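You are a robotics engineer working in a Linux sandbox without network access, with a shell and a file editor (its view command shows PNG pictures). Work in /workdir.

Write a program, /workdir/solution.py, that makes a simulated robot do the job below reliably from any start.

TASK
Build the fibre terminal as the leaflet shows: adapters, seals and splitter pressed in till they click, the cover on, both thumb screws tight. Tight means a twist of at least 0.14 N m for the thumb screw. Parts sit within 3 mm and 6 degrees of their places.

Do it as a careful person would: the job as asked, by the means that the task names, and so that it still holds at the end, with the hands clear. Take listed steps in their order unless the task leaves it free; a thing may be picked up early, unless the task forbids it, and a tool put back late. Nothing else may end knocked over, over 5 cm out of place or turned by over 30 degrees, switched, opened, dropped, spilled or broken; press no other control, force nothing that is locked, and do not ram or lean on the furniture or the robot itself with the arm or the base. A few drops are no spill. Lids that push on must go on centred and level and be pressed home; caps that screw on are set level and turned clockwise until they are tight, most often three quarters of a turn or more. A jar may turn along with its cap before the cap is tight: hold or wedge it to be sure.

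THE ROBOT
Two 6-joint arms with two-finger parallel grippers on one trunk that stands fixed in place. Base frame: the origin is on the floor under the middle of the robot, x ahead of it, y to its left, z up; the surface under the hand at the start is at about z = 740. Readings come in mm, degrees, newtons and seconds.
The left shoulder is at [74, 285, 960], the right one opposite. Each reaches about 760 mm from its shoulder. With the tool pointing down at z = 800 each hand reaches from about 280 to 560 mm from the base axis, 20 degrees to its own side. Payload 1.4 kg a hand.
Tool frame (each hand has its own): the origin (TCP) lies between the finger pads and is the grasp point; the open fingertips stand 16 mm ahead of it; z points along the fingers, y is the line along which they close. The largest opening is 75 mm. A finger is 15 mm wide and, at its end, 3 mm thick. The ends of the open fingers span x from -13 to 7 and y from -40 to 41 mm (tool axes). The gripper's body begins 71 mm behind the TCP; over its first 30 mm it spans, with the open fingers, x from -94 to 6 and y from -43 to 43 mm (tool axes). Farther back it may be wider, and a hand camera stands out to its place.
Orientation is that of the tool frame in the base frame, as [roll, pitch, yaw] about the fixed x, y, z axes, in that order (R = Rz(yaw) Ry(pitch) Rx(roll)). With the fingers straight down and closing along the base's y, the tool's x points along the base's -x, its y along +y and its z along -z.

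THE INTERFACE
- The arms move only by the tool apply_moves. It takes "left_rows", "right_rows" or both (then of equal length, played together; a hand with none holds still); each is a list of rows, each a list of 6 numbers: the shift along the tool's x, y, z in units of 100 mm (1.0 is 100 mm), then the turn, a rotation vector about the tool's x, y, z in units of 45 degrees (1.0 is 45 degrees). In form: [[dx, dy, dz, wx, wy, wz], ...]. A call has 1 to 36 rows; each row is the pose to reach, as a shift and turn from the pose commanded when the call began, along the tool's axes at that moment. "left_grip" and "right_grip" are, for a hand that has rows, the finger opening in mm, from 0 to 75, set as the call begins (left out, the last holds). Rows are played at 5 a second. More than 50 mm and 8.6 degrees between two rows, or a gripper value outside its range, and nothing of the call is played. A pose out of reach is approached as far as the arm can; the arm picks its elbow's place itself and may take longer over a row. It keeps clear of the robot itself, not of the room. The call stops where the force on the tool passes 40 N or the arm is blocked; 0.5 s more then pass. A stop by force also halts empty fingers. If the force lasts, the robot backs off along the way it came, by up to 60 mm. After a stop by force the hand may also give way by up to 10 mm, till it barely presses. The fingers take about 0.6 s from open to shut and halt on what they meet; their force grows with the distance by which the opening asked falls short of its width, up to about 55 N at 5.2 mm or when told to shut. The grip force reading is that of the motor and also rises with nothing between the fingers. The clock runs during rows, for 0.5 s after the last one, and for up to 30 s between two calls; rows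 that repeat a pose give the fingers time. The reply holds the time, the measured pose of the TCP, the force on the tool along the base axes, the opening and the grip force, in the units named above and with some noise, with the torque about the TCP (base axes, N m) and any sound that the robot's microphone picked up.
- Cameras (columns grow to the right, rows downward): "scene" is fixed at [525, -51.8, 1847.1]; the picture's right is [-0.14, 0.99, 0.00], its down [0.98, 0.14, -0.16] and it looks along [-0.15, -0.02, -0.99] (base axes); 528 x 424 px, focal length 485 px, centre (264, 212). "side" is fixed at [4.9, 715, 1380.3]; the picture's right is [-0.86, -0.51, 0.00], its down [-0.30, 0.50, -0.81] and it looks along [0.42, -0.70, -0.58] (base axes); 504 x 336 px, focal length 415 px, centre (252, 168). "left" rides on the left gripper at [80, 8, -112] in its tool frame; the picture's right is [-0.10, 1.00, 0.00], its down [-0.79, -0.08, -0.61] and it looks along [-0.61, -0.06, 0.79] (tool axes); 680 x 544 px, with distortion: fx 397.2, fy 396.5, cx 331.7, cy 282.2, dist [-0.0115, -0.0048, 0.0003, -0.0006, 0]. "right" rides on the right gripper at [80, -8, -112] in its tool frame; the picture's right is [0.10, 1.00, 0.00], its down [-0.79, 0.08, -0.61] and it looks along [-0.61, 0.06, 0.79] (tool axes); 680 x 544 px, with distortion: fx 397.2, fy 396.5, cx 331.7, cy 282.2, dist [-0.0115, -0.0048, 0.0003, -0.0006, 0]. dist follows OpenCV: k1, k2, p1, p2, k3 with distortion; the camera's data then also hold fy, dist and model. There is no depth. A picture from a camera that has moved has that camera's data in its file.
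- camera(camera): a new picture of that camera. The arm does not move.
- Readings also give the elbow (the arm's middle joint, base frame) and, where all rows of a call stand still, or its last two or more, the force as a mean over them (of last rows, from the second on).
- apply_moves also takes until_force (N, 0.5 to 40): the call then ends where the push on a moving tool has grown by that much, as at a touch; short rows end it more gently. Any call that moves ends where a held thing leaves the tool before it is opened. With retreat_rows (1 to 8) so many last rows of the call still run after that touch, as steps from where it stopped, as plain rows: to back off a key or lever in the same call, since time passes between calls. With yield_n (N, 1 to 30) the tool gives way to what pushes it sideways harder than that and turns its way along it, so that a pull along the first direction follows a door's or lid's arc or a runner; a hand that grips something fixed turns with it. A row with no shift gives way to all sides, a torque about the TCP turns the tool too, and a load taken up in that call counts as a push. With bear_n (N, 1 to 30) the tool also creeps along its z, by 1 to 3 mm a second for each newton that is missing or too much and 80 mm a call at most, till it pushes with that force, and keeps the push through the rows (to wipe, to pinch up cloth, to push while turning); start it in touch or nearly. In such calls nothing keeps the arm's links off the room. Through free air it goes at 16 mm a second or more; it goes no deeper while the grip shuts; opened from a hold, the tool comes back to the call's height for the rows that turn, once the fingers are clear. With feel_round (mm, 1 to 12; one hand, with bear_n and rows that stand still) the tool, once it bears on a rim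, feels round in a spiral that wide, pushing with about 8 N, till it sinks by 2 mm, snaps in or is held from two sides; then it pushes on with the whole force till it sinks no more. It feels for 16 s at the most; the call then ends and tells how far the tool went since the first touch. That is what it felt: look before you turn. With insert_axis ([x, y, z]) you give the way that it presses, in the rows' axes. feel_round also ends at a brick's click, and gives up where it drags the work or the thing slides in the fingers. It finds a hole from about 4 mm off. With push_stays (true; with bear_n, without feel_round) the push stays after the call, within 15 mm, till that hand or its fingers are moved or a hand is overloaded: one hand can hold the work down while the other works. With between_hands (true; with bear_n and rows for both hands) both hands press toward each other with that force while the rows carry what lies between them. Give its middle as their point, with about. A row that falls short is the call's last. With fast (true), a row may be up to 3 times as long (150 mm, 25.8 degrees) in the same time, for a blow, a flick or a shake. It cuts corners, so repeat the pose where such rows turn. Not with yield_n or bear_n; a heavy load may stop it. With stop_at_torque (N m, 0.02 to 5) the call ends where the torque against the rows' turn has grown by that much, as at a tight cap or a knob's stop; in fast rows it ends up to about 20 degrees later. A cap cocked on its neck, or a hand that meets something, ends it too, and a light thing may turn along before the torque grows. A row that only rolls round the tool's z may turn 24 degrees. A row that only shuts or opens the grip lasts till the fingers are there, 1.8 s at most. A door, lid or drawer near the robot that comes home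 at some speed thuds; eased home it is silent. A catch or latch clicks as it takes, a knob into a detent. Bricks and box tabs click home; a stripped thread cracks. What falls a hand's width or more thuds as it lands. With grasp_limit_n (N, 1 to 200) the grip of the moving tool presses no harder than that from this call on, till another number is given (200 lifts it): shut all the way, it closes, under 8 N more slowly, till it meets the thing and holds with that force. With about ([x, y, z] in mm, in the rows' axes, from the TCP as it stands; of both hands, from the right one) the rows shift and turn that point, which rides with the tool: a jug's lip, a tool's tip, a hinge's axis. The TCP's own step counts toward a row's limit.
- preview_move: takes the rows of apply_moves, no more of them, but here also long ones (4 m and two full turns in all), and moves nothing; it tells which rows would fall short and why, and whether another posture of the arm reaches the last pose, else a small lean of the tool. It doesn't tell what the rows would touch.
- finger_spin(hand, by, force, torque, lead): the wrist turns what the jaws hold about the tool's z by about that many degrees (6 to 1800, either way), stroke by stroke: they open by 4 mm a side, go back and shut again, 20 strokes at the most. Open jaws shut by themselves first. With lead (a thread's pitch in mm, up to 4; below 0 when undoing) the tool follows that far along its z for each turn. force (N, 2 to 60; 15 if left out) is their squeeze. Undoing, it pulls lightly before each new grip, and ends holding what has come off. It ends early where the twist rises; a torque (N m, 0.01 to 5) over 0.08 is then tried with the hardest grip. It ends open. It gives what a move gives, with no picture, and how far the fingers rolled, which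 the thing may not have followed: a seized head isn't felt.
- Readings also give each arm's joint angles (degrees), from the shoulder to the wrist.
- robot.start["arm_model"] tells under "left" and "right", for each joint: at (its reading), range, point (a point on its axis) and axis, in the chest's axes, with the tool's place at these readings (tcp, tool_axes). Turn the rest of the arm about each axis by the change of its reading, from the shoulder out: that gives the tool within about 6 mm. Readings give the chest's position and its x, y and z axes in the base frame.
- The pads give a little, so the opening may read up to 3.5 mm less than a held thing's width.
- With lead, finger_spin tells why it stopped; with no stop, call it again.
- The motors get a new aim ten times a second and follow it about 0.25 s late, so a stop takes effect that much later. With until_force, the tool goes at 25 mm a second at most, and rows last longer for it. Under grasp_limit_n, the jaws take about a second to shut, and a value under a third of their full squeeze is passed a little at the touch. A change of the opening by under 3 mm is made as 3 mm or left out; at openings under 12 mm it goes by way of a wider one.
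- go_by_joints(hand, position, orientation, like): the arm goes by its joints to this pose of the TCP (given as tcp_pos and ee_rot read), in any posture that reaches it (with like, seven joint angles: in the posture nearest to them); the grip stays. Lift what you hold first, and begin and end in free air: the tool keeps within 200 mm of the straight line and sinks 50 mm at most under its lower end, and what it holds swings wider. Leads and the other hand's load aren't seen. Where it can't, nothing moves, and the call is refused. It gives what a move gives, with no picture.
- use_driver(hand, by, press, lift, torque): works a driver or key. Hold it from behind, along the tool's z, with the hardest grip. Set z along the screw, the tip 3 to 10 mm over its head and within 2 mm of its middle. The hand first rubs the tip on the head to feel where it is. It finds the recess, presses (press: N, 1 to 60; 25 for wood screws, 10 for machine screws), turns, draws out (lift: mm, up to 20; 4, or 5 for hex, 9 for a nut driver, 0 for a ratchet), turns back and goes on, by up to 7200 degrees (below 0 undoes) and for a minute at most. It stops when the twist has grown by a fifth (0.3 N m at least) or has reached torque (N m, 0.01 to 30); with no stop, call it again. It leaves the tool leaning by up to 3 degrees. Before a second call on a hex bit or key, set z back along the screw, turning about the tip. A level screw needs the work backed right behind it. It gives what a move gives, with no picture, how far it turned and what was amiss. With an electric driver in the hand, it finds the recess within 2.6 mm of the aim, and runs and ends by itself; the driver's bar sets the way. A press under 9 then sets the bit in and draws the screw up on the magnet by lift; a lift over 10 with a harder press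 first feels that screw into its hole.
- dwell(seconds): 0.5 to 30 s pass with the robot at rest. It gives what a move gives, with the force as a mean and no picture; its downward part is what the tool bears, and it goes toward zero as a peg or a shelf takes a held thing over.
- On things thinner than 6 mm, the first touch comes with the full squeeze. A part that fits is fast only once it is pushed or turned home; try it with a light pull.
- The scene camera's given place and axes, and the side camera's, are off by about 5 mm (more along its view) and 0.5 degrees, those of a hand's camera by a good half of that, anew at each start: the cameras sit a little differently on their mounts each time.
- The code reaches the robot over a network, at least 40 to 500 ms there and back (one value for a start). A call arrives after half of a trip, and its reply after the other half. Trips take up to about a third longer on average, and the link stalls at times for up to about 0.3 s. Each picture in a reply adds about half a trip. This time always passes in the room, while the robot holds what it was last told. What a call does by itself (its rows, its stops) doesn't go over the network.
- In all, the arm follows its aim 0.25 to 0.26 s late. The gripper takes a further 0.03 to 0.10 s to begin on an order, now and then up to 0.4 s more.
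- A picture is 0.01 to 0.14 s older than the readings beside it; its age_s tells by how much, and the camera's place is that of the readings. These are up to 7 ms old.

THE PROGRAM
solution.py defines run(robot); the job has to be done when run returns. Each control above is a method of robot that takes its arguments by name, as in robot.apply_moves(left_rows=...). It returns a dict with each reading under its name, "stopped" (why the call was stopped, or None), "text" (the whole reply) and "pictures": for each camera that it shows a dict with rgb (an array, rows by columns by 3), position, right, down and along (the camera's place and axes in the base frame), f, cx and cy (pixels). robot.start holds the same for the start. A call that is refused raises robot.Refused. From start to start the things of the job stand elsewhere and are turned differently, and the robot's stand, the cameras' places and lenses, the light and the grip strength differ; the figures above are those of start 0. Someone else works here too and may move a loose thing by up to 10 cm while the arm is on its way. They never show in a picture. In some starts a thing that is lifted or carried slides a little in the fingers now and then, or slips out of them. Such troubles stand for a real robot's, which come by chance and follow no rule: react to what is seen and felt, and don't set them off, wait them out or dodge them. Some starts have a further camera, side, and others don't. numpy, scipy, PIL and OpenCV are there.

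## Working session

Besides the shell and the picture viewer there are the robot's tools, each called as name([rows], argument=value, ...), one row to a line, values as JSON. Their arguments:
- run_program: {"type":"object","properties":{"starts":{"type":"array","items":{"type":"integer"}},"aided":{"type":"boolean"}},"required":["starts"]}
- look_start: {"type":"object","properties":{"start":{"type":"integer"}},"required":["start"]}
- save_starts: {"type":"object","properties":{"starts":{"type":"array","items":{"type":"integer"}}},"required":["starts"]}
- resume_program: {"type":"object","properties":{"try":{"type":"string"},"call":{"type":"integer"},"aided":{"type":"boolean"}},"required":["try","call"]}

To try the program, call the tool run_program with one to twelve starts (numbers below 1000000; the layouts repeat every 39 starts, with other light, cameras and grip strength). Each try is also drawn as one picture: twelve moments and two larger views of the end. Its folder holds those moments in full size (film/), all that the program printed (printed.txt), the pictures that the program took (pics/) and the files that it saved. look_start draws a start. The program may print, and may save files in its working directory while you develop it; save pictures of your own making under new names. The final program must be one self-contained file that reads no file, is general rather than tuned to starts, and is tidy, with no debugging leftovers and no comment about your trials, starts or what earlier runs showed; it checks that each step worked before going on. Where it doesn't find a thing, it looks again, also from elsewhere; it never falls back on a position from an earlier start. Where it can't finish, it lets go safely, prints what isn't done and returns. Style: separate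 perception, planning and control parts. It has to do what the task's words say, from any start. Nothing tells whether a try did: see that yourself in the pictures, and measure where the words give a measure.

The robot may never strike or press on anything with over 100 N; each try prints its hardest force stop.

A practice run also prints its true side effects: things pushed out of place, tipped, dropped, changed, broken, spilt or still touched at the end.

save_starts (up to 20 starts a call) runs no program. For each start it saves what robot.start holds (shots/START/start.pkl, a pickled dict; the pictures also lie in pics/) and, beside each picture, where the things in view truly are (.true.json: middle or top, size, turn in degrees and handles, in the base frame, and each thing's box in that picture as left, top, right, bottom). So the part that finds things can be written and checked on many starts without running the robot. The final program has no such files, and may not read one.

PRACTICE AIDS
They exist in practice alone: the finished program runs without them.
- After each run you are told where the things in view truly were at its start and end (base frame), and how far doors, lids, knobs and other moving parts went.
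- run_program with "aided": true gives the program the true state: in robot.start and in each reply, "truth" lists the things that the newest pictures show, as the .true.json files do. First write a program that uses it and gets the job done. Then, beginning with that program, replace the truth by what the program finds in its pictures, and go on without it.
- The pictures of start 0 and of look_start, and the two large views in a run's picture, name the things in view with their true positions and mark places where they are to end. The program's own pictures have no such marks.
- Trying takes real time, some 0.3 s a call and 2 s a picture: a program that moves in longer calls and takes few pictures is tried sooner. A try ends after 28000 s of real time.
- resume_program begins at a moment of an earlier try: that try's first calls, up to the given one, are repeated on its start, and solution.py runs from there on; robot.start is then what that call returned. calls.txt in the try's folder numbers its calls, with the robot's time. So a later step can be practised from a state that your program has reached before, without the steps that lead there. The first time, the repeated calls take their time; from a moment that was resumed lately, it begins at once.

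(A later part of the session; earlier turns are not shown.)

```bash
cd /workdir; cat src/a_geometry.py src/b_shape.py src/c_edges.py
```

```text
import itertools
from dataclasses import dataclass, replace
from functools import cached_property

import cv2
import numpy as np
from scipy.spatial.transform import Rotation

# =============================================================================
# Geometry. Poses are 4 x 4 matrices, in mm; angles are in degrees.
# =============================================================================

X, Y, Z = np.eye(3)


def unit(v):
    v = np.asarray(v, float)
    return v / np.maximum(np.linalg.norm(v, axis=-1, keepdims=True), 1e-12)


def frame(rotation=None, origin=(0, 0, 0)):
    pose = np.eye(4)
    if rotation is not None:
        pose[:3, :3] = rotation
    pose[:3, 3] = origin
    return pose


def shift(x=0.0, y=0.0, z=0.0):
    return frame(None, (x, y, z))


def turn(axis, angle):
    """Pose of a turn about the x (0), y (1) or z (2) axis."""
    c, s = np.cos(np.radians(angle)), np.sin(np.radians(angle))
    i, j = (axis + 1) % 3, (axis + 2) % 3
    pose = np.eye(4)
    pose[i, i], pose[i, j], pose[j, i], pose[j, j] = c, -s, s, c
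    return pose


def planar(x, y, z, yaw):
    return shift(x, y, z) @ turn(2, yaw)


def inverse(pose):
    return frame(pose[:3, :3].T, -pose[:3, :3].T @ pose[:3, 3])


def carry(pose, points):
    return np.asarray(points, float) @ pose[:3, :3].T + pose[:3, 3]


def from_twist(twist):
    """Pose from three shifts and a rotation vector."""
    return frame(cv2.Rodrigues(np.radians(np.asarray(twist[3:], float)))[0], twist[:3])


def to_twist(pose):
    return np.r_[pose[:3, 3], Rotation.from_matrix(pose[:3, :3]).as_rotvec(degrees=True)]


def twist_map(pose):
    """Matrix that takes a small twist in the frame `pose` into the parent frame."""
    rot, p = pose[:3, :3], pose[:3, 3]
    lever = np.radians(np.cross(p, rot.T).T)
    return np.block([[rot, lever], [np.zeros((3, 3)), rot]])


def spread(sigmas, about=None):
    """Covariance of a twist with these deviations, given in the frame `about`."""
    cov = np.diag(np.square(np.asarray(sigmas, float)))
    if about is None:
        return cov
    jac = twist_map(about)
    return jac @ cov @ jac.T


def blend(a, b, share):
    return a @ from_twist(to_twist(inverse(a) @ b) * share)


def gap(a, b):
    """Distance and angle between two poses."""
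    twist = to_twist(inverse(a) @ b)
    return np.linalg.norm(twist[:3]), np.linalg.norm(twist[3:])


def heading(vector):
    return np.degrees(np.arctan2(vector[1], vector[0]))


def wrap(angle, period=360.0):
    return (angle + period / 2) % period - period / 2


def angle_between(a, b):
    return np.degrees(np.arccos(np.clip(unit(a) @ unit(b), -1, 1)))


def raised(pose, height):
    return shift(z=height) @ pose


def corners(low, high):
    return np.array(list(itertools.product(*zip(low, high))), float)


def lattice(low, high, spacing):
    """Points that fill a box, at most `spacing` apart."""
    ticks = [np.linspace(a, b, int(np.ceil(abs(b - a) / spacing)) + 1) for a, b in zip(low, high)]
    return np.stack(np.meshgrid(*ticks, indexing="ij"), -1).reshape(-1, len(ticks))


def turns(count):
    """A stack of this many evenly spaced turns about z."""
    return np.array([turn(2, 360 * k / count) for k in range(count)])
# =============================================================================
# Shapes: edges to look for, and the solids that hide them
# =============================================================================

TABLE_COLOUR = (145, 148, 156)


class Shape:
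    """Edge samples of a thing in its own frame.

    by_hue: only changes of hue count. creases: edges between two faces in view count.
    hollow: edges that are seen against the thing's own inside count.
    """

    def __init__(self, colour, spacing, by_hue=False, creases=True, hollow=False):
        self.colour, self.spacing = colour, spacing
        self.by_hue, self.creases, self.hollow = by_hue, creases, hollow
        self.runs, self.boxes, self.rods, self.outlines = [], [], [], []
        self.table = None

    def _add(self, points, *columns):
        columns = [np.broadcast_to(np.asarray(c, float), points.shape) for c in columns]
        self.runs.append(np.stack([points, *columns]))

    def _edge(self, points, tangents, normal_a, normal_b):
        cos = np.sum(normal_a * normal_b, -1, keepdims=True)
        self._add(points, tangents, normal_a, normal_b, unit(cos * normal_a - normal_b),
                  unit(cos * normal_b - normal_a), self.colour, self.colour)

    def _line(self, start, end):
        start, end = np.array(start, float), np.array(end, float)
        count = max(1, round(np.linalg.norm(end - start) / self.spacing))
        return start + np.outer((np.arange(count) + 0.5) / count, end - start), unit(end - start)

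    def _round(self, radius):
        count = 4 * max(3, round(radius * 1.6 / self.spacing))
        angles = (np.arange(count) + 0.5) * 2 * np.pi / count
        return np.c_[np.cos(angles), np.sin(angles), np.zeros(count)]

    def crease(self, start, end, normal_a, normal_b):
        """A straight convex edge between two faces."""
        self._edge(*self._line(start, end), unit(normal_a), unit(normal_b))

    def rim(self, corners, height, outward=1):
        """The edges of a top face along an anticlockwise path; outward is -1 round an opening."""
        for a, b in zip(corners, corners[1:]):
            self.crease((*a, height), (*b, height), Z, outward * unit([b[1] - a[1], a[0] - b[0], 0]))

    def border(self, corners, height, inside, outside):
        """A change of colour on a top face, round an anticlockwise path."""
        for a, b in zip(corners, corners[1:]):
            points, tangent = self._line((*a, height), (*b, height))
            self._add(points, tangent, Z, Z, np.cross(Z, tangent), -np.cross(Z, tangent), inside, outside)

    def circle(self, x, y, height, radius, outward=1):
        """The round edge of a top face; outward is -1 round an opening."""
        radial = self._round(radius)
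        self._edge(np.array([x, y, height]) + radius * radial, np.cross(Z, radial), Z, outward * radial)

    def spot(self, face, radius, inside, outside):
        """A round change of colour about the z axis of the frame `face`."""
        radial, normal = self._round(radius) @ face[:3, :3].T, face[:3, 2]
        self._add(face[:3, 3] + radius * radial, np.cross(normal, radial), normal, normal,
                  -radial, radial, inside, outside)

    def solid(self, low, high):
        self.boxes.append((low, high))

    def rod(self, x, y, bottom, top, radius):
        self.rods.append((x, y, bottom, top, radius))

    def prism(self, layers):
        """A convex solid with its edges, from upright rectangles (z, x0, y0, x1, y1), lowest first."""
        rings = [np.array([(*corner, z) for corner in rectangle(*box)], float) for z, *box in layers]
        sides = [unit(np.cross(low[1:] - low[:-1], high[:-1] - low[:-1])) for low, high in zip(rings, rings[1:])]
        faces = [np.tile(-Z, (4, 1)), *sides, np.tile(Z, (4, 1))]
        for level, k in itertools.product(range(len(rings)), range(4)):
            self.crease(rings[level][k], rings[level][k + 1], faces[level + 1][k], faces[level][k])
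            if level:
                self.crease(rings[level - 1][k], rings[level][k], faces[level][k], faces[level][k - 1])
        self.solid(np.min(rings, (0, 1)), np.max(rings, (0, 1)))

    def block(self, low, high):
        self.prism([(z, *low[:2], *high[:2]) for z in (low[2], high[2])])

    def lathe(self, profile, x=0.0, y=0.0):
        """A convex round solid with its edges, from (radius, z) pairs, lowest first."""
        slopes = [(0, -1), *((b[1] - a[1], a[0] - b[0]) for a, b in zip(profile, profile[1:])), (0, 1)]
        for (radius, z), below, above in zip(profile, slopes, slopes[1:]):
            radial = self._round(radius)
            normals = [unit(out * radial + up * Z) for out, up in (above, below)]
            self._edge(np.array([x, y, z]) + radius * radial, np.cross(Z, radial), *normals)
        for (radius, bottom), (next_radius, top) in zip(profile, profile[1:]):
            self.rod(x, y, bottom, top, min(radius, next_radius))
            if radius == next_radius:
                self.outlines.append((x, y, bottom, top, radius))

    @cached_property
    def hulls(self):
        """The corners of each solid."""
        ring = turns(12)[:, :3, 0]
        drums = [np.concatenate([[x, y, z] + radius * ring for z in (bottom, top)])
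                 for x, y, bottom, top, radius in self.rods]
        return [corners(*box) for box in self.boxes] + drums

    def samples(self, eye):
        """Points, tangents, both faces' normals, both inward directions and both colours."""
        if self.table is None:
            self.table = np.concatenate(self.runs, 1)
        parts = [self.table]
        for x, y, bottom, top, radius in self.outlines:
            away = np.array([eye[0] - x, eye[1] - y, 0])
            cos = min(radius / max(np.linalg.norm(away), 1e-6), 1.0)
            for side in (-1, 1):
                radial = cos * unit(away) + side * np.sqrt(1 - cos ** 2) * np.cross(Z, unit(away))
                points = self._line((x, y, bottom), (x, y, top))[0] + radius * radial
                columns = (Z, unit(away), -unit(away), -radial, -radial, self.colour, self.colour)
                parts.append(np.stack([points, *(np.broadcast_to(c, points.shape) for c in columns)]))
        return np.concatenate(parts, 1)

    def blocks(self, points, rays, skin=0.25):
        """Which rays from these points run into the shape's own solids."""
        rays = np.where(np.abs(rays) < 1e-6, 1e-6, rays)
        hit = np.zeros(len(points), bool)
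        if self.boxes:
            boxes = np.array(self.boxes, float)
            a = (boxes[:, 0] + skin - points[:, None]) / rays[:, None]
            b = (boxes[:, 1] - skin - points[:, None]) / rays[:, None]
            hit |= np.any(np.maximum(np.minimum(a, b).max(2), 1.0) < np.maximum(a, b).min(2), 1)
        for x, y, bottom, top, radius in self.rods:
            offset, flat = points[:, :2] - [x, y], np.sum(rays[:, :2] ** 2, 1)
            nearest = -np.sum(offset * rays[:, :2], 1) / flat
            inside = nearest ** 2 - (np.sum(offset ** 2, 1) - (radius - skin) ** 2) / flat
            half = np.sqrt(np.maximum(inside, 0))
            a, b = (bottom + skin - points[:, 2]) / rays[:, 2], (top - skin - points[:, 2]) / rays[:, 2]
            enter = np.maximum(np.maximum(nearest - half, np.minimum(a, b)), 1.0)
            hit |= enter < np.minimum(nearest + half, np.maximum(a, b))
        return hit


def rectangle(x0, y0, x1, y1):
    return [(x0, y0), (x1, y0), (x1, y1), (x0, y1), (x0, y0)]
# =============================================================================
# Perception: fitting edge models to pictures
# =============================================================================


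class View:
    """One picture with its lens, and a mask of what the hand hides in it."""

    def __init__(self, picture):
        self.rgb = np.asarray(picture["rgb"], np.float32)
        self.smooth = cv2.GaussianBlur(self.rgb, (0, 0), 0.6)
        self.focal = np.array([picture["f"], picture.get("fy", picture["f"])], float)
        self.centre = np.array([picture["cx"], picture["cy"]], float) - 0.5
        self.lens = np.array(picture.get("dist", np.zeros(5)), float)
        axes = np.column_stack([picture["right"], picture["down"], picture["along"]])
        u, _, vt = np.linalg.svd(axes)
        self.pose = frame(u @ vt, picture["position"])
        self.hidden = np.zeros(self.rgb.shape[:2], np.uint8)

    def project(self, points):
        """Pixels of points given in the camera's frame."""
        xy = points[..., :2] / np.maximum(points[..., 2:], 1.0)
        x, y = xy[..., 0], xy[..., 1]
        r2 = np.minimum(x * x + y * y, 3.0)
        k1, k2, p1, p2, k3 = self.lens
        radial = 1 + r2 * (k1 + r2 * (k2 + r2 * k3))
        bent = np.stack([x * radial + 2 * p1 * x * y + p2 * (r2 + 2 * x * x),
                         y * radial + p1 * (r2 + 2 * y * y) + 2 * p2 * x * y], -1)
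        return bent * self.focal + self.centre

    def hide(self, points, border=3, mask=None):
        """Mask the convex outline of points given in the camera's frame."""
        mask = self.hidden if mask is None else mask
        hull = cv2.convexHull(np.clip(self.project(points), -3000, 3000).round().astype(np.int32))
        cv2.fillConvexPoly(mask, hull, 1)
        if border:
            cv2.polylines(mask, [hull], True, 1, 2 * border + 1)

    def shows(self, pixels, mask=None, border=4):
        mask = self.hidden if mask is None else mask
        rows, cols = mask.shape
        inside = np.all((pixels >= border) & (pixels < [cols - border, rows - border]), -1)
        at = np.clip(pixels.round().astype(int), 0, [cols - 1, rows - 1])
        return inside & (mask[at[..., 1], at[..., 0]] == 0)

    def colours(self, pixels):
        grid = np.asarray(pixels, np.float32).reshape(len(pixels), -1, 2)
        found = cv2.remap(self.smooth, grid, None, cv2.INTER_LINEAR, borderMode=cv2.BORDER_REPLICATE)
        return found.reshape(*np.shape(pixels)[:-1], 3)


@dataclass
class Edges:
    """Edge samples of a shape as one camera sees them."""
    points: np.ndarray
    tangents: np.ndarray
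    inward: np.ndarray
    contrast: np.ndarray
    index: np.ndarray

    def only(self, keep):
        return Edges(*(a[keep] for a in (self.points, self.tangents, self.inward, self.contrast, self.index)))

    def in_picture(self, view, pose):
        """Points in the camera's frame, their pixels, and the normals toward each edge's own face."""
        points = carry(pose, self.points)
        pixels = view.project(points)
        along = unit(view.project(points + 0.2 * self.tangents @ pose[:3, :3].T) - pixels)
        normals = np.c_[-along[:, 1], along[:, 0]]
        side = view.project(points + 0.2 * self.inward @ pose[:3, :3].T) - pixels
        return points, pixels, normals * np.where(np.sum(side * normals, 1) < 0, -1, 1)[:, None]


def visible_edges(view, shape, pose, mask=None):
    """The edges of `shape` at `pose` (in the camera's frame) that show, with the colour step due at each."""
    eye = inverse(pose)[:3, 3]
    up = pose[:3, :3].T @ view.pose[2, :3]
    points, tangents, normal_a, normal_b, inward_a, inward_b, colour_a, colour_b = shape.samples(eye)
    sight = unit(eye - points)
    facing_a, facing_b = np.sum(normal_a * sight, 1), np.sum(normal_b * sight, 1)
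    front_a, front_b = facing_a > 0, facing_b > 0
    lit_a = colour_a * (0.68 + 0.32 * normal_a @ up)[:, None]
    lit_b = colour_b * (0.68 + 0.32 * normal_b @ up)[:, None]
    own = np.where(front_a[:, None], lit_a, lit_b)
    other = np.where((front_a & front_b)[:, None], lit_b, TABLE_COLOUR)
    inward = np.where(front_a[:, None], inward_a, inward_b)
    step = own - other
    if shape.by_hue:
        step -= step.mean(1, keepdims=True)
    grazing = front_a & front_b & (np.minimum(facing_a, facing_b) < 0.12)
    keep = (front_a | front_b) & ~grazing & (np.linalg.norm(step, axis=1) > 7)
    if not shape.creases:
        keep &= (front_a != front_b) | np.all(normal_a == normal_b, 1)
    keep &= np.abs(np.sum(tangents * sight, 1)) < 0.95
    in_camera = carry(pose, points)
    keep &= (in_camera[:, 2] > 30) & view.shows(view.project(in_camera), mask)
    keep[keep] = ~shape.blocks(points[keep], sight[keep])
    if not shape.hollow:
        outline = keep & (front_a != front_b)
        keep[outline] = ~shape.blocks(points[outline], -sight[outline])
    return Edges(points, tangents, inward, unit(step), np.arange(len(points))).only(keep)


def edge_responses(view, pixels, normals, contrast, offsets):
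    """Strength of the due colour step at offsets along each normal, in [0, 1), and its raw size."""
    along = np.c_[normals[:, 1], -normals[:, 0]]
    line = pixels[:, None] + offsets[None, :, None] * normals[:, None]
    colours = sum(view.colours(line + k * along[:, None]) for k in (-1.2, 0, 1.2)) / 3
    slope = np.gradient(np.einsum("nkc,nc->nk", colours, contrast), offsets, axis=1)
    relative = np.maximum(slope, 0) / (colours.mean(2) + 25)
    return relative / (relative + 0.025), slope


def match_edges(view, pixels, normals, contrast, reach):
    """Offset along each normal to the likeliest edge within `reach` pixels, and its strength."""
    offsets = np.arange(-np.ceil(reach) - 1, np.ceil(reach) + 1.1, 0.5)
    strength, slope = edge_responses(view, pixels, normals, contrast, offsets)
    peak = (slope[:, 1:-1] >= slope[:, :-2]) & (slope[:, 1:-1] > slope[:, 2:])
    nearness = np.exp(-0.5 * (offsets[1:-1] / (0.6 * reach + 0.5)) ** 2)
    merit = peak * strength[:, 1:-1] ** 2 * nearness
    best, rows = merit.argmax(1) + 1, np.arange(len(pixels))
    before, at, after = (slope[rows, best + k] for k in (-1, 0, 1))
    fine = np.clip(0.5 * (before - after) / np.minimum(before - 2 * at + after, -1e-6), -0.5, 0.5)
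    return offsets[best] + 0.5 * fine, np.where(merit.max(1) > 0, strength[rows, best], 0)


def edge_jacobian(view, pose, edges, points, normals):
    """How far each edge moves along its normal per unit of the shape's own twist."""
    lens = np.c_[normals * view.focal, -np.sum(normals * view.focal * points[:, :2], 1) / points[:, 2]]
    by_shift = (lens / points[:, 2:]) @ pose[:3, :3]
    return np.c_[by_shift, np.radians(np.cross(edges.points, by_shift))]


@dataclass
class Fit:
    pose: np.ndarray
    cov: np.ndarray
    quality: float
    count: int


def refine(view, shape, start, prior, cov, reaches=(4, 2.5, 1.5, 1.5), mask=None):
    """Pull the shape's pose from `start` onto the picture's edges, held by the prior and its covariance."""
    pose, belief = start, np.linalg.inv(cov)
    for reach in reaches:
        edges = visible_edges(view, shape, pose, mask)
        if len(edges.points) < 12:
            return Fit(prior, cov, 0.0, 0)
        _, pixels, normals = edges.in_picture(view, pose)
        offsets, strength = match_edges(view, pixels, normals, edges.contrast, reach)
        found = pixels + offsets[:, None] * normals
        noise = 0.35 * np.sqrt(max(len(pixels) / 25, 1))
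        for _ in range(4):
            points = carry(pose, edges.points)
            miss = np.sum((found - view.project(points)) * normals, 1)
            weight = strength ** 2 / (1 + (miss / (0.35 * reach)) ** 2) / noise ** 2
            jac = edge_jacobian(view, pose, edges, points, normals)
            info = jac.T @ (jac * weight[:, None]) + belief
            pull = jac.T @ (weight * miss) - belief @ to_twist(inverse(prior) @ pose)
            pose = pose @ from_twist(np.linalg.solve(info, pull))
    quality = np.mean(np.minimum(strength / 0.5, 1) * np.exp(-0.5 * (miss / 0.8) ** 2))
    return Fit(pose, np.linalg.inv(info), float(quality), len(miss))


def slide(view, shape, pose, reach, mask=None, keep=1):
    """The best few poses that shift the shape in the picture by up to `reach` pixels, with their scores."""
    edges = visible_edges(view, shape, pose, mask)
    if len(edges.points) < 12:
        return []
    edges = edges.only(np.linspace(0, len(edges.points) - 1, min(len(edges.points), 220)).astype(int))
    _, pixels, normals = edges.in_picture(view, pose)
    reach = int(np.ceil(reach))
    span = int(np.ceil(reach * 1.42)) + 1
    strength, _ = edge_responses(view, pixels, normals, edges.contrast, np.arange(-span, span + 1.0))
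    strength = cv2.dilate(strength.astype(np.float32), np.ones((1, 3), np.uint8))
    steps = np.arange(-reach, reach + 0.1, 1.0 if reach < 15 else 2.0)
    moves = np.stack(np.meshgrid(steps, steps), -1)
    across = (moves @ normals.T).round().astype(int) + span
    score = strength[np.arange(len(pixels)), across].mean(-1).astype(np.float32)
    tops = np.argwhere(score >= cv2.dilate(score, np.ones((5, 5), np.uint8)))
    tops = sorted(map(tuple, tops), key=lambda at: -score[at])[:keep]
    middle = carry(pose, edges.points.mean(0))
    found = []
    for at in tops:
        target = middle + np.r_[moves[at] / view.focal * middle[2], 0]
        swing = np.degrees(np.cross(unit(middle), unit(target)))
        found.append((float(score[at]), from_twist(np.r_[0, 0, 0, swing]) @ pose))
    return found


def search(view, shape, guesses, cov, reach, mask=None, tries=3):
    """Best fit from any of the guessed poses, each of which may be `reach` pixels off."""
    keep = 1 if len(guesses) > 8 else 2
    starts = [(score, pose, guess) for guess in guesses for score, pose in slide(view, shape, guess, reach, mask, keep)]
    starts.sort(key=lambda start: -start[0])
    fits = [refine(view, shape, pose, guess, cov, (6, 4, 2.5, 1.5, 1.5), mask) for _, pose, guess in starts[:tries]]
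    return max(fits, key=lambda fit: fit.quality, default=Fit(guesses[0], cov, 0.0, 0))
```

```bash
cd /workdir; cat src/d_things.py src/e_kinematics.py
```

```text
# =============================================================================
# The things of the job, each in its own frame with z up as it is fitted
# =============================================================================

CREAM, DARK, WHITE, BLACK = (225, 215, 190), (70, 65, 50), (228, 226, 224), (42, 42, 42)
GREEN, BLUE, ORANGE, YELLOW, BRASS = (45, 165, 90), (55, 95, 185), (220, 100, 25), (215, 200, 45), (150, 115, 45)
PANE, GREY = (125, 143, 158), (62, 62, 66)

TABLE, WALL_TOP, CASE_FLOOR = 740.0, 37.0, 4.0
SLOTS, NOTCHES, POSTS = (-54, -18, 18, 54), (-60, 60), (-68, 68)


def notched_wall(shape, centres, half_width, bottom, outer, inner):
    """A long wall of the case between y = outer and y = inner, with openings in its top."""
    low, high = sorted((outer, inner))
    out = np.sign(outer) * Y
    shape.solid((-95, low, 0), (95, high, bottom))
    ends = [-95, *(centre + side * half_width for centre in centres for side in (-1, 1)), 95]
    for a, b in zip(ends[::2], ends[1::2]):
        shape.solid((a, low, 0), (b, high, WALL_TOP))
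        shape.crease((a, outer, WALL_TOP), (b, outer, WALL_TOP), Z, out)
        shape.crease((max(a, -92), inner, WALL_TOP), (min(b, 92), inner, WALL_TOP), Z, -out)
    for centre in centres:
        shape.crease((centre - half_width, outer, bottom), (centre + half_width, outer, bottom), Z, out)
        for side in (-1, 1):
            x = centre + side * half_width
            shape.crease((x, outer, bottom), (x, outer, WALL_TOP), -side * X, out)


def case_shape():
    shape = Shape(CREAM, 3.0, hollow=True)
    notched_wall(shape, SLOTS, 6.8, 27, -70, -60)
    notched_wall(shape, NOTCHES, 7.5, 20.4, 70, 67)
    for side in (-1, 1):
        shape.solid((min(side * 92, side * 95), -70, 0), (max(side * 92, side * 95), 70, WALL_TOP))
        shape.crease((side * 95, -70, WALL_TOP), (side * 95, 70, WALL_TOP), Z, side * X)
        shape.crease((side * 92, -60, WALL_TOP), (side * 92, 67, WALL_TOP), Z, -side * X)
        for end in (-1, 1):
            shape.crease((side * 95, end * 70, 0), (side * 95, end * 70, WALL_TOP), side * X, end * Y)
        shape.circle(side * 68, 0, 23.1, 9)
        shape.rod(side * 68, 0, 0, 23.1, 9)
    shape.solid((-95, -70, 0), (95, 70, CASE_FLOOR))
    shape.solid((-38.4, 21.6, 0), (38.4, 50.4, 10.9))
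    shape.rim(rectangle(-38.4, 21.6, 38.4, 50.4), 10.9)
    shape.rim(rectangle(-35.3, 24.7, 35.3, 47.3), 10.9, -1)
    shape.spacing = 2.0
    shape.circle(-24, -14, 21.9, 3.4)
    shape.rod(-24, -14, 0, 21.9, 3.4)
    shape.circle(34, -14, 11.9, 14.45)
    shape.circle(34, -14, 11.9, 10.4, -1)
    shape.rod(34, -14, 0, 11.9, 14.45)
    shape.spacing = 1.25
    for x in POSTS:
        shape.circle(x, 0, WALL_TOP, 5.9)
        shape.spot(shift(x, 0, WALL_TOP), 2.65, DARK, CREAM)
        shape.rod(x, 0, 0, WALL_TOP, 5.9)
    for centre, side in itertools.product(SLOTS, (-1, 1)):
        mouth, end = centre + side * 7.3, centre + side * 11.35
        groove = [(mouth, -66.77), (end, -66.77), (end, -63.25), (mouth, -63.25)]
        shape.border(groove[::side], WALL_TOP, DARK, CREAM)
    return shape


def adapter_shape():
    shape = Shape(GREEN, 1.0, by_hue=True)
    shape.block((-6.5, -13.7, 0), (6.5, 13.7, 9.3))
    shape.block((-10.8, -1.45, 0), (-6.5, 1.45, 9))
    shape.block((6.5, -1.45, 0), (10.8, 1.45, 9))
    return shape


def seal_shape():
    shape = Shape(BLACK, 1.0, creases=False)
    for low, high in ((1.85, 6.65), (-6.65, -1.85)):
        shape.prism([(0, -9.8, low + 1.2, 9.8, high - 1.2), (1.15, -10.9, low, 10.9, high),
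                     (16.45, -10.9, low, 10.9, high)])
    shape.solid((-7, -3, 1), (7, 3, 16.45))
    for side in (-1, 1):
        shape.spot(shift(0, side * 6.65, 8.03) @ turn(0, -90 * side), 5, (70, 70, 70), BLACK)
    return shape


def screw_shape():
    shape = Shape(BRASS, 1.0, by_hue=True, creases=False)
    shape.lathe([(9.95, 18.4), (11.4, 19.85), (11.4, 28.55), (9.95, 30)])
    shape.lathe([(4.5, 13.4), (5.7, 14.6), (5.7, 18.9)])
    shape.lathe([(0.85, 0), (2.15, 1.3), (2.15, 14.5)])
    return shape


def splitter_shape():
    shape = Shape(BLUE, 2.0, by_hue=True)
    shape.block((-35, -11, 0), (35, 11, 15.5))
    shape.border(rectangle(-18.05, -7.05, 18.05, 7.05), 15.5, WHITE, BLUE)
    return shape


def capsule_shape():
    shape = Shape(ORANGE, 1.2, by_hue=True, creases=False)
    shape.lathe([(9, 0), (10, 1), (10, 17), (9, 18)])
    shape.spot(shift(z=18), 5.5, WHITE, ORANGE)
    return shape


def spool_shape():
    shape = Shape(GREY, 2.0, creases=False)
    shape.lathe([(22.5, 0), (22.5, 2)])
    shape.lathe([(22.5, 16), (22.5, 18)])
    shape.rod(0, 0, 0, 18, 22.5)
    shape.spot(shift(z=18), 18, YELLOW, GREY)
    return shape


def deck_shape():
    shape = Shape(WHITE, 3.0, hollow=True)
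    shape.rim(rectangle(-82, -26, 82, 26), 12)
    shape.rim(rectangle(-79, -23, 79, 23), 12, -1)
    shape.solid((-82, -26, 0), (82, 26, 3.5))
    for side in (-1, 1):
        shape.solid((side * 80.5 - 1.5, -26, 0), (side * 80.5 + 1.5, 26, 12))
        shape.solid((-82, side * 24.5 - 1.5, 0), (82, side * 24.5 + 1.5, 12))
        for end in (-1, 1):
            shape.crease((side * 82, end * 26, 0), (side * 82, end * 26, 12), side * X, end * Y)
    shape.spacing = 1.5
    for x in POSTS:
        shape.spot(shift(x, 0, 3.5), 6.8, (140, 140, 145), WHITE)
    return shape


def cover_shape():
    shape = Shape((240, 230, 205), 4.0, hollow=True)
    shape.rim(rectangle(-95, -70, 95, 70), 12.1)
    shape.border(rectangle(-85, -60, 85, 60), 12.1, PANE, shape.colour)
    shape.spacing = 2.0
    shape.rim(rectangle(-19, -4, 19, 4), 35)
    shape.solid((-19, -4, 12.1), (19, 4, 35))
    shape.solid((-22, -7, 12.1), (22, 7, 31))
    shape.solid((-95, -70, 0), (95, 70, 12.1))
    for x in POSTS:
        shape.spot(shift(x, 0, 12.1), 3, (105, 115, 125), PANE)
    return shape


def holder_shape():
    shape = Shape(GREY, 2.0)
    shape.block((-45, -16, 0), (45, 16, 3))
    for x in (-26, 26):
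        shape.lathe([(8, 3), (8, 18.7)], x)
        shape.spot(shift(x, 0, 18.7), 2.9, (20, 20, 20), GREY)
    return shape


def finger_shape(opening):
    """The outline of both fingers in the tool frame, as the hand's camera sees them."""
    shape = Shape((50, 50, 50), 1.5)
    for side in (-1, 1):
        def on_finger(x, out, z):
            return x, side * (opening / 2 + out), z

        outer = [on_finger(6.07, 3.06, 13.8), on_finger(6.53, 7.43, -12.66), on_finger(7.18, 19, -42)]
        inner = [on_finger(-5.64, 0.44, 16.14), on_finger(-18.84, 0.44, 1.46), on_finger(-45.44, 0.44, -42)]
        for a, b in zip(outer, outer[1:]):
            shape.crease(a, b, X, unit([-0.5, side, 0.6]))
        for a, b in zip(inner, inner[1:]):
            shape.crease(a, b, -side * Y, unit([-1, 0, 1]))
        shape.crease(on_finger(5.07, 0.44, 16.14), inner[0], -side * Y, Z)
        shape.spacing = 0.25
        shape.crease(on_finger(6.07, 0.2, 14.49), on_finger(6.07, 1.2, 14.49), X, Z)
        shape.spacing = 1.5
    return shape


@dataclass(frozen=True)
class Rest:
    """A way for a thing to lie: rolled about its x, with its middle this high, alike after 360 / twins degrees."""
    roll: int
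    height: float
    twins: int
    stable: bool = True


class Kind:
    """A kind of thing; its first rest is the upright one.

    A small thing is known by the area of its paint, and by the share of its outline that this fills. A large one is
    known by its pattern: rectangles from the middle outward (half length, half width), each painted (1) or not (-1).
    """

    def __init__(self, name, count, shape, rests, paint, area=None, fill=None, pattern=None):
        self.name, self.count, self.shape, self.rests = name, count, shape, rests
        self.paint, self.area, self.fill, self.pattern = paint, area, fill, pattern
        self.points = np.concatenate(shape.hulls)

    def lying(self, rest):
        """The thing's pose over the spot where it lies."""
        return shift(z=rest.height) @ turn(0, rest.roll) @ shift(z=-self.rests[0].height)


CASE = Kind("case", 1, case_shape(), [Rest(0, 20, 1)], "cream", pattern=[(97, 72, 1), (120, 95, -1)])
COVER = Kind("cover", 1, cover_shape(), [Rest(0, 11, 2)], "pale", pattern=[(82, 57, -1), (96, 71, 1), (110, 85, -1)])
DECK = Kind("deck", 1, deck_shape(), [Rest(0, 9, 2)], "white", pattern=[(82, 26, 1), (96, 40, -1)])
HOLDER = Kind("holder", 1, holder_shape(), [Rest(0, 3, 2)], "black", pattern=[(45, 16, 1), (57, 28, -1)])
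ADAPTER = Kind("adapter", 4, adapter_shape(), [Rest(0, 4.65, 2)], "green", (200, 1000), 0.75)
SPOOL = Kind("spool", 1, spool_shape(), [Rest(0, 9, 24)], "yellow", (450, 2200), 0.5)
CAPSULE = Kind("capsule", 1, capsule_shape(), [Rest(0, 9, 24), Rest(90, 10, 1), Rest(180, 9, 24)],
               "orange", (130, 900), 0.65)
SPLITTER = Kind("splitter", 1, splitter_shape(), [Rest(0, 7.75, 2), Rest(90, 11, 1), Rest(180, 7.75, 2)],
                "blue", (500, 3400), 0.6)
SCREW = Kind("screw", 2, screw_shape(), [Rest(0, 24.2, 24, stable=False), Rest(90, 10.7, 1), Rest(180, 5.8, 24)],
             "brass", (120, 1000), 0.6)
SEAL = Kind("seal", 2, seal_shape(), [Rest(0, 8.2, 2), Rest(90, 6.65, 1), Rest(180, 8.25, 2)],
            "black", (150, 1000), 0.85)
LOOSE_KINDS = (COVER, ADAPTER, SPOOL, CAPSULE, SPLITTER, SCREW, DECK, HOLDER, SEAL)


@dataclass(eq=False)
class Thing:
    """A thing on a spot: a level frame under its middle. Doubt is in mm; quality is that of its last fit."""
    kind: Kind
    rest: Rest
    spot: np.ndarray
    doubt: float = 0.0
    quality: float = 1.0

    @property
    def pose(self):
        return self.spot @ self.kind.lying(self.rest)

    @property
    def middle(self):
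        return carry(self.spot, (0, 0, self.rest.height))

    @property
    def points(self):
        return carry(self.pose, self.kind.points)

    def become(self, other):
        """Take over a newer sighting, in whichever of its alike turns is nearest to the old one."""
        old, new = heading(self.spot[:3, 0]), heading(other.spot[:3, 0])
        if other.rest == self.rest:
            new = old + (wrap(new - old, 360 / self.rest.twins) if self.rest.twins <= 2 else 0)
        self.rest, self.spot = other.rest, planar(*other.spot[:3, 3], new)
        self.doubt, self.quality = other.doubt, other.quality

    def at(self, pose):
        """The same thing on the spot that belongs to this pose."""
        spot = pose @ inverse(self.kind.lying(self.rest))
        x, y, z = carry(spot, (0, 0, self.rest.height))
        return replace(self, spot=planar(x, y, z - self.rest.height, heading(spot[:3, 0])))


@dataclass(frozen=True, eq=False)
class Seat:
    """Where a part belongs in the case, and how it goes in.

    mouth: the height over the seat at which the part enters. play: how exactly it must be aimed in x and y.
    push: the hardest push that it is given, in N.
    lead, toe: it enters leaning by so many degrees, with the point so far along its -x first.
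    """
    kind: Kind
    place: np.ndarray
    mouth: float
    push: float
    clicks: bool = False
    play: tuple = (0.3, 0.3)
    lead: float = 0.0
    toe: float = 0.0


# The leaflet's steps, in their order.
STEPS = (
    [Seat(ADAPTER, shift(x, -65, 27.5), 9.5, 32, True, (1.0, 0.15), 15, 10.8) for x in SLOTS],
    [Seat(SEAL, shift(x, 68.5, 20.4), 16.6, 32, True, (0.4, 0.3)) for x in NOTCHES],
    [Seat(CAPSULE, shift(34, -14, 4), 8, 8)],
    [Seat(SPOOL, shift(-24, -14, 4.3), 17.6, 4)],
    [Seat(SPLITTER, shift(0, 36, 5.8), 5.1, 32, True, (1.0, 0.15), 4, 35)],
    [Seat(DECK, shift(0, 0, 23.4), 13.6, 4)],
    [Seat(COVER, shift(0, 0.3, 30.5), 6.5, 8)],
    [Seat(SCREW, shift(x, 0, 33), 9.6, 4) for x in POSTS],
)


def seats_of(kind):
    return next(step for step in STEPS if step[0].kind is kind)
# =============================================================================
# Kinematics. Joint vectors hold the six moving joints, shoulder first.
# =============================================================================

SIDES = {"left": -1, "right": 1}
JOINT_LOW = np.array([-148.0, -88, 18, -88, 2, -118])
JOINT_HIGH = np.array([173.0, 118, 150, 88, 178, 118])
JOINT_STIFFNESS = np.array([80.0, 80, 80, 10, 10, 10])  # N m a radian
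UPPER_ARM, FOREARM, WRIST, TOOL = 264.0, (245.0, 60.0), 74.0, (44.0, 166.3)


def shoulder(hand):
    return np.array([60.0, -300.0 * SIDES[hand], 960.0])


def joint_frames(hand, joints):
    """The frame after each joint, and last the tool's."""
    side = SIDES[hand]
    links = (shift(*shoulder(hand)) @ turn(2, side * joints[0]),
             shift(20) @ turn(1, joints[1]),
             shift(z=UPPER_ARM) @ turn(1, joints[2] - 90),
             shift(FOREARM[0], 0, FOREARM[1]) @ turn(1, joints[3] - 90),
             shift(z=-WRIST) @ turn(0, side * (90 - joints[4])),
             turn(2, -side * joints[5]),
             shift(-TOOL[0], 0, -TOOL[1]) @ turn(1, 180))
    return list(itertools.accumulate(links, np.matmul))


def forward(hand, joints):
    return joint_frames(hand, joints)[-1]


def jacobian(hand, joints, point=(0, 0, 0)):
    """Shift of a point of the tool and turn of the tool, in base axes, per degree of each joint."""
    *frames, tool = joint_frames(hand, joints)
    side = SIDES[hand]
    axes = np.array([sign * at[:3, axis] for at, axis, sign
                     in zip(frames, (2, 1, 1, 1, 0, 2), (side, 1, 1, 1, -side, -side))])
    levers = carry(tool, point) - np.array([at[:3, 3] for at in frames])
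    return np.r_[np.radians(np.cross(axes, levers)).T, axes.T]


def backward(hand, poses):
    """Joint angles for one tool pose or a stack of them; beyond reach the elbow reads as overstretched."""
    side, axes = SIDES[hand], poses[..., :3, :3] * [-1, 1, -1]
    wrist = poses[..., :3, 3] + axes @ [TOOL[0], 0, TOOL[1]] - shoulder(hand)
    swing = np.arctan2(wrist[..., 1], wrist[..., 0])
    cos, sin = np.cos(swing)[..., None], np.sin(swing)[..., None]
    ahead, across = cos * axes[..., 0, :] + sin * axes[..., 1, :], cos * axes[..., 1, :] - sin * axes[..., 0, :]
    pitch = np.arctan2(ahead[..., 2], axes[..., 2, 2])
    lean, roll = -np.arcsin(np.clip(across[..., 2], -1, 1)), np.arctan2(across[..., 0], across[..., 1])
    out = np.hypot(wrist[..., 0], wrist[..., 1]) + WRIST * np.sin(pitch) - 20
    up, forearm = wrist[..., 2] + WRIST * np.cos(pitch), np.hypot(*FOREARM)
    stretch = (out ** 2 + up ** 2 - UPPER_ARM ** 2 - forearm ** 2) / (2 * UPPER_ARM * forearm)
    bend = np.arccos(np.clip(stretch, -1, 1))
    lift = np.arctan2(out, up) - np.arctan2(forearm * np.sin(bend), UPPER_ARM + forearm * np.cos(bend))
    elbow = bend + np.arctan2(FOREARM[1], FOREARM[0]) - np.maximum(stretch - 1, 0)
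    return np.degrees(np.stack([side * swing, lift, elbow, pitch + np.pi - lift - elbow,
                                np.pi / 2 - side * lean, -side * roll], -1))


def joint_room(joints):
    """Degrees left to the nearest joint limit."""
    return np.minimum(joints - JOINT_LOW, JOINT_HIGH - joints).min(-1)


def pointing_down(position, yaw=0.0, tilt=0.0):
    """Tool pose with the fingers down and the camera on the -x side, tilted away from it, then turned."""
    return planar(*position, yaw) @ turn(1, 180 - tilt)
```

```bash
cd /workdir; cat src/f_calibration.py src/g_sight.py src/h_arm.py
```

```text
# =============================================================================
# Perception: where the hands truly are
# =============================================================================

BACKLASH = np.array([0.15, 0.02, 0.04, 0.06, 0.03, 0.0])


def pose_error(pose, reference):
    """Shift and turn, in base axes, that lead from `reference` to `pose`."""
    swing = Rotation.from_matrix(pose[:3, :3] @ reference[:3, :3].T).as_rotvec(degrees=True)
    return np.r_[pose[:3, 3] - reference[:3, 3], swing]


class Calibration:
    """Kalman filter over the errors of both arms and the place of a landmark that lies on the table.

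    An arm's errors are: joint offsets, a twist at the shoulder, a twist at the tool,
    the sag of three joints, and a rest that holds only near the posture of the last look.
    """

    OFFSETS, SHOULDER, FLANGE, SAG, LOCAL = slice(0, 6), slice(6, 12), slice(12, 18), slice(18, 21), slice(21, 27)
    LANDMARK = np.arange(54, 57)
    LOCAL_SPREAD = np.array([0.05, 0.05, 0.05, 0.08, 0.08, 0.08])
    LOCAL_RANGE = 25.0
    SCATTER = (0.15, 0.15, 0.15, 0.04, 0.04, 0.04)

    def __init__(self):
        sigmas = np.r_[0.6, 1.0, 1.2, 3, 3, 3, 12, 12, 6, 0.2, 0.2, 0.2, 0.9, 0.5, 0.6, 0.1, 0.1, 0.1,
                       0.2, 0.35, 0.35, self.LOCAL_SPREAD]
        errors = np.zeros(len(sigmas))
        errors[self.SAG] = 0.3, 0.6, 1.0
        self.state, self.cov = np.r_[errors, errors, 0, 0, 0], spread(np.r_[sigmas, sigmas, 1, 1, 1])
        self.slots = {hand: k * len(errors) + np.arange(len(errors)) for k, hand in enumerate(SIDES)}
        self.last_look = {}
        for hand, side in SIDES.items():
            home = pointing_down((430, -100 * side, TABLE + 60))
            self.last_look[hand] = joints = backward(hand, home)
            self._update(self.slots[hand], lambda x: pose_error(self._tool(hand, joints, x), home)[:3],
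                         spread([5, 5, 5]))

    def _tool(self, hand, joints, errors):
        bent = joints + errors[self.OFFSETS]
        bent += errors[self.LOCAL] * np.exp(-np.linalg.norm(joints - self.last_look[hand]) / self.LOCAL_RANGE)
        bent[1:4] -= errors[self.SAG] * jacobian(hand, joints, (-44, 0, -120))[2, 1:4] / 5
        pivot = shoulder(hand)
        base = shift(*pivot) @ from_twist(errors[self.SHOULDER]) @ shift(*-pivot)
        return base @ forward(hand, bent) @ from_twist(errors[self.FLANGE])

    def _slopes(self, function, values):
        level = function(values)
        return level, np.column_stack([function(values + step) - level for step in 0.01 * np.eye(len(values))]) / 0.01

    def _update(self, slots, misfit, noise, gate=np.inf):
        """Iterated update toward misfit(state[slots]) = 0; refused where it is more than `gate` sigmas off."""
        state = self.state
        for _ in range(3):
            miss, slopes = self._slopes(misfit, state[slots])
            surprise = slopes @ (state - self.state)[slots] - miss
            cross = self.cov[:, slots] @ slopes.T
            weight = np.linalg.inv(slopes @ cross[slots] + noise)
            previous, state = state, self.state + cross @ weight @ surprise
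            if np.abs(state - previous).max() < 0.5:
                break
        if surprise @ weight @ surprise > gate ** 2:
            return False
        self.state, self.cov = state, self.cov - cross @ weight @ cross.T
        return True

    def tool(self, hand, joints):
        """True pose of the tool at these joint readings."""
        return self._tool(hand, joints, self.state[self.slots[hand]])

    def joints(self, hand, pose):
        """Joint readings at which the tool truly has this pose."""
        aim = pose
        for _ in range(4):
            joints = backward(hand, aim)
            aim = pose @ inverse(self.tool(hand, joints)) @ forward(hand, joints)
        return backward(hand, aim)

    def postures(self, hand, poses):
        """The same for a stack of poses, to within a degree."""
        errors, pivot = self.state[self.slots[hand]], shoulder(hand)
        base = shift(*pivot) @ from_twist(errors[self.SHOULDER]) @ shift(*-pivot)
        return backward(hand, inverse(base) @ poses @ inverse(from_twist(errors[self.FLANGE]))) - errors[self.OFFSETS]

    def place_landmark(self, pose, doubt):
        """Start the landmark afresh, with the deviations of its x, y and yaw."""
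        self.state[self.LANDMARK] = *pose[:2, 3], heading(pose[:3, 0])
        self.cov[self.LANDMARK], self.cov[:, self.LANDMARK] = 0, 0
        self.loosen(doubt)

    def loosen(self, doubt):
        """Allow for the landmark having moved by about this much in x, y and yaw."""
        self.cov[self.LANDMARK, self.LANDMARK] += np.square(doubt)

    @property
    def landmark(self):
        x, y, yaw = self.state[self.LANDMARK]
        return planar(x, y, TABLE, yaw)

    def _arrive(self, hand, joints):
        """Carry the local part of an arm's errors over to a new posture."""
        kept = np.exp(-np.linalg.norm(joints - self.last_look[hand]) / self.LOCAL_RANGE)
        local = self.slots[hand][self.LOCAL]
        self.state[local] *= kept
        self.cov[local] *= kept
        self.cov[:, local] *= kept
        self.cov[local, local] += (1 - kept ** 2) * self.LOCAL_SPREAD ** 2
        self.last_look[hand] = joints

    def _sight(self, hand, joints):
        """The slots that a look depends on, and the landmark's pose in the tool frame as a function of them."""
        self._arrive(hand, joints)
        slots = np.r_[self.slots[hand], self.LANDMARK]
        return slots, lambda x: inverse(self._tool(hand, joints, x[:-3])) @ planar(x[-3], x[-2], TABLE, x[-1])

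    def expect(self, hand, joints):
        """The landmark's pose in the tool frame, and the covariance of its own twist."""
        slots, sight = self._sight(hand, joints)
        pose = sight(self.state[slots])
        _, slopes = self._slopes(lambda x: to_twist(inverse(pose) @ sight(x)), self.state[slots])
        return pose, slopes @ self.cov[np.ix_(slots, slots)] @ slopes.T + spread(self.SCATTER, inverse(pose))

    def observe(self, hand, joints, pose, cov, gate=np.inf):
        """Take in that the landmark was seen at `pose` in the tool frame. Tells whether that was credible."""
        slots, sight = self._sight(hand, joints)
        return self._update(slots, lambda x: to_twist(inverse(pose) @ sight(x)),
                            cov + spread(self.SCATTER, inverse(pose)), gate)
# =============================================================================
# Perception: the cameras on the hands
# =============================================================================

MOUNTS = {"left": from_twist([79.9, 7.9, -112, -28.456, -31.376, 91.767]),
          "right": from_twist([79.9, -7.6, -111.6, -30.569, -27.724, 81.097])}
# Sections of a finger: z, its two ends in x, and its thickness.
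FINGER = ((16, -5.7, 5.5, 2.8), (1.5, -19, 6.3, 4.9), (-12.7, -27.6, 6.5, 7.5), (-58, -55, 7.5, 26), (-71, -60, 7.5, 26))


def find_mount(hand, picture, opening):
    """The camera's true pose in the tool frame, from how it sees the open fingers."""
    view, fingers, given = View(picture), finger_shape(opening), inverse(MOUNTS[hand])
    view.hidden[400:] = 1
    cov = spread([3.5, 3.5, 3.5, 0.4, 0.4, 0.4], MOUNTS[hand])
    starts = [start for depth in (-8, -4, 0, 4, 8) for start in slide(view, fingers, shift(z=depth) @ given, 30, keep=2)]
    starts.sort(key=lambda start: -start[0])
    fits = [refine(view, fingers, frame(given[:3, :3], pose[:3, 3]), given, cov, (8, 6, 4, 3, 2, 1.5, 1.5))
            for _, pose in starts[:3]]
    best = max(fits, key=lambda fit: fit.quality)
    return inverse(best.pose)


class HandView(View):
    """A picture from a hand, with the posture that it was taken in."""

    def __init__(self, picture, calibration, hand, joints, mount, opening):
        super().__init__(picture)
        self.hand, self.joints, self.mount = hand, joints, mount
        self.tag = ""  # DEV
        self.pose = calibration.tool(hand, joints) @ mount
        for side, pair in itertools.product((-1, 1), zip(FINGER, FINGER[1:])):
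            self.hide_on_tool([(x, side * (opening / 2 + out), z) for z, *ends, thickness in pair
                               for x in ends for out in (0, thickness)])
        self.hide_on_tool(corners((-94, -60, -100), (7, 60, -61)))
        self.hidden[470:] = 1

    def hide_on_tool(self, points):
        self.hide(carry(inverse(self.mount), points))


class Load:
    """A thing between the fingers. Its pose is in the tool frame."""

    def __init__(self, kind, grasp, pose):
        self.kind, self.grasp, self.pose, self.last_seen = kind, grasp, pose, None

    @property
    def points(self):
        return carry(self.pose, self.kind.points)

    def refit(self, view, doubt):
        """The pose that the picture shows, given the deviations of the known one along the tool's axes."""
        middle = carry(self.pose, (0, 0, self.kind.rests[0].height))
        cov = spread(doubt, inverse(self.pose) @ shift(*middle))
        fit = search(view, self.kind.shape, [inverse(view.mount) @ self.pose], cov, 4 + 4 * doubt[0])
        return view.mount @ fit.pose, fit.quality

    def track(self, view):
        """Measure the pose at the first look, and follow any sliding at later ones. Returns the fit's quality."""
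        loose = (2.5, 0.5, 2.0, 0.7, 5, 0.7)
        if self.last_seen is None:
            self.pose, _ = self.refit(view, (1.5, 0.4, 0.5, 0.5, 2, 0.5))
        seen, quality = self.refit(view, loose)
        if self.last_seen is None:
            self.last_seen = seen
        camera = inverse(view.mount)
        before, now = (view.project(carry(camera @ pose, self.kind.points)) for pose in (self.last_seen, seen))
        if quality > 0.45 and np.median(np.linalg.norm(now - before, axis=1)) > 1.5:
            self.pose, self.last_seen = seen @ inverse(self.last_seen) @ self.pose, seen
        trace("held", self.kind.name, view.tag, q=quality, off=pose_error(self.pose, self.grasp.held), seen=pose_error(seen, self.grasp.held))  # DEV
        return quality
# =============================================================================
# Control: one arm
# =============================================================================

TRAIL = np.array([0.16, 0.38, 0.25, 0.16, 0.2, 0.18]) + BACKLASH  # degrees by which a moving joint stops short


class Trouble(Exception):
    """A step did not go as planned."""


class Arm:
    """Moves one arm between true poses, and keeps track of what it was last told."""

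    def __init__(self, robot, hand, calibration):
        self.robot, self.hand, self.calibration = robot, hand, calibration
        self.read, self.slack, self.droop, self.clicks = None, np.zeros(6), np.zeros(6), 0
        self.note(robot.start)
        self.command = self.read

    def note(self, reply):
        axes = Rotation.from_euler("xyz", reply[f"{self.hand}_ee_rot"], degrees=True).as_matrix()
        read = backward(self.hand, frame(axes, reply[f"{self.hand}_tcp_pos"]))
        if self.read is not None:
            self.slack = np.clip(self.slack + read - self.read, -BACKLASH, BACKLASH)
        self.read, self.width = read, reply[f"{self.hand}_grip_width"]
        self.clicks += any(sound in str(reply.get("heard")) for sound in ("snap", "click"))
        self.reply = {key: value for key, value in reply.items() if key not in ("pictures", "truth", "text")}  # DEV

    @property
    def joints(self):
        return self.read - self.slack

    @property
    def pose(self):
        return self.calibration.tool(self.hand, self.joints)

    def joints_for(self, pose):
        return self.calibration.joints(self.hand, pose)

    def play(self, path, grip=None, **options):
        """Command these joint vectors one after the other."""
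        for first in range(0, len(path), 36):
            part, start = path[first:first + 36], inverse(forward(self.hand, self.command))
            rows = [to_twist(start @ forward(self.hand, joints)) / [100, 100, 100, 45, 45, 45] for joints in part]
            order = {f"{self.hand}_rows": np.array(rows).tolist(), **options}
            if grip is not None:
                order[f"{self.hand}_grip"] = float(np.clip(grip, 0, 75))
            reply = self.robot.apply_moves(**order)
            self.note(reply)
            if reply["stopped"] or any("out of reach" in key for key in reply):
                self.command = self.read
                raise Trouble(f"the {self.hand} arm stopped short: {reply['stopped'] or 'out of reach'}")
            self.command = part[-1]

    def steps(self, waypoints, stride=40.0, swing=8.0):
        """Joint vectors through these waypoints that keep to the size of a row."""
        path = [self.command]
        for goal in waypoints:
            start = path[-1]
            for count in itertools.count(1):
                leg = np.linspace(start, goal, count + 1)
                poses = [forward(self.hand, joints) for joints in leg]
                if all(np.all(np.less(gap(a, b), (stride, swing))) for a, b in zip(poses, poses[1:])):
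                    break
            path.extend(leg[1:])
        return path[1:]

    def jump(self, joints):
        """Go by the joints to a posture. This also makes the robot's command known exactly."""
        pose = forward(self.hand, joints)
        self.note(self.robot.go_by_joints(
            hand=self.hand, position=pose[:3, 3].tolist(), like=np.insert(joints, 2, 0).tolist(),
            orientation=Rotation.from_matrix(pose[:3, :3]).as_euler("xyz", degrees=True).tolist()))
        self.command = joints

    def follow(self, goals, grip=None, free=True):
        """Lead the joints through these angles, allowing for their friction; a joint that is to stay is left alone."""
        commands, command, expected = [], self.command, self.joints
        for goal in goals:
            moves = np.abs(goal - expected) > 0.04
            command = np.where(moves, goal + self.droop + TRAIL * np.sign(goal - expected), command)
            expected = np.where(moves, goal, expected)
            commands.append(command)
        moved = command != self.command
        self.play(self.steps(commands) + [command], grip)
        if free:
            self.droop += 0.4 * moved * np.clip(expected - self.joints, -0.5, 0.5)

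    def line(self, pose, stride=30.0, grip=None, free=True):
        """Go straight to a true pose."""
        start = self.pose
        distance, angle = gap(start, pose)
        count = int(max(distance / stride, angle / 7)) + 1
        self.follow([self.joints_for(blend(start, pose, (k + 1) / count)) for k in range(count)], grip, free)

    def settle(self, pose, stride=10.0, tolerance=1.0):
        """Go straight to a true pose, and make up for what the joints fall short by."""
        self.line(pose, stride)
        for _ in range(3):
            if gap(self.pose, pose)[0] > tolerance:
                self.follow([self.joints_for(pose)])

    def aim(self, point, target, tolerance):
        """Set the wrist so that a dip of the shoulder alone brings a point of the tool onto the target's origin.

        The tolerance holds along the target's x and y. Returns the miss that is left.
        """
        for attempt in itertools.count():
            slopes = target[:3, :3].T @ jacobian(self.hand, self.joints, point)[:3]
            offset = carry(inverse(target) @ self.pose, point)
            landing = np.eye(3)[:2] - np.outer(slopes[:2, 1] / slopes[2, 1], Z)
            miss, levers = landing @ offset, landing @ slopes[:, 3:5]
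            if np.all(np.abs(miss) < tolerance) or attempt == 12:
                return miss
            change = np.linalg.solve(levers, -miss)
            for joint in np.argsort(np.abs(change)):
                scaled = levers[:, 1 - joint] / tolerance
                alone = -scaled @ (miss / tolerance) / (scaled @ scaled)
                if np.all(np.abs(miss + alone * levers[:, 1 - joint]) < 0.7 * np.array(tolerance)):
                    change[joint], change[1 - joint] = 0, alone
                    break
            self.follow([self.joints + np.r_[0, 0, 0, change, 0]])

    def dip(self, point, depth):
        """Lower a point of the tool by the shoulder alone: unlike a move of several joints, that keeps to its arc."""
        change = np.eye(6)[1] * -depth / jacobian(self.hand, self.joints, point)[2, 1]
        self.follow([self.joints + share * change for share in (0.33, 0.67, 1)], free=False)

    def press(self, poses, point, force):
        """Aim at these true poses in turn, and beyond them by as much as makes a point of the tool push down."""
        goals = []
        for joints in map(self.joints_for, poses):
            torque = -force * np.degrees(jacobian(self.hand, joints, point)[2]) / 1000
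            goals.append(joints + self.droop + np.degrees(torque / JOINT_STIFFNESS))
        self.play(self.steps(goals, stride=6) + goals[-1:])

    def grip(self, opening, **options):
        self.play([self.command] * 5, opening, **options)
```

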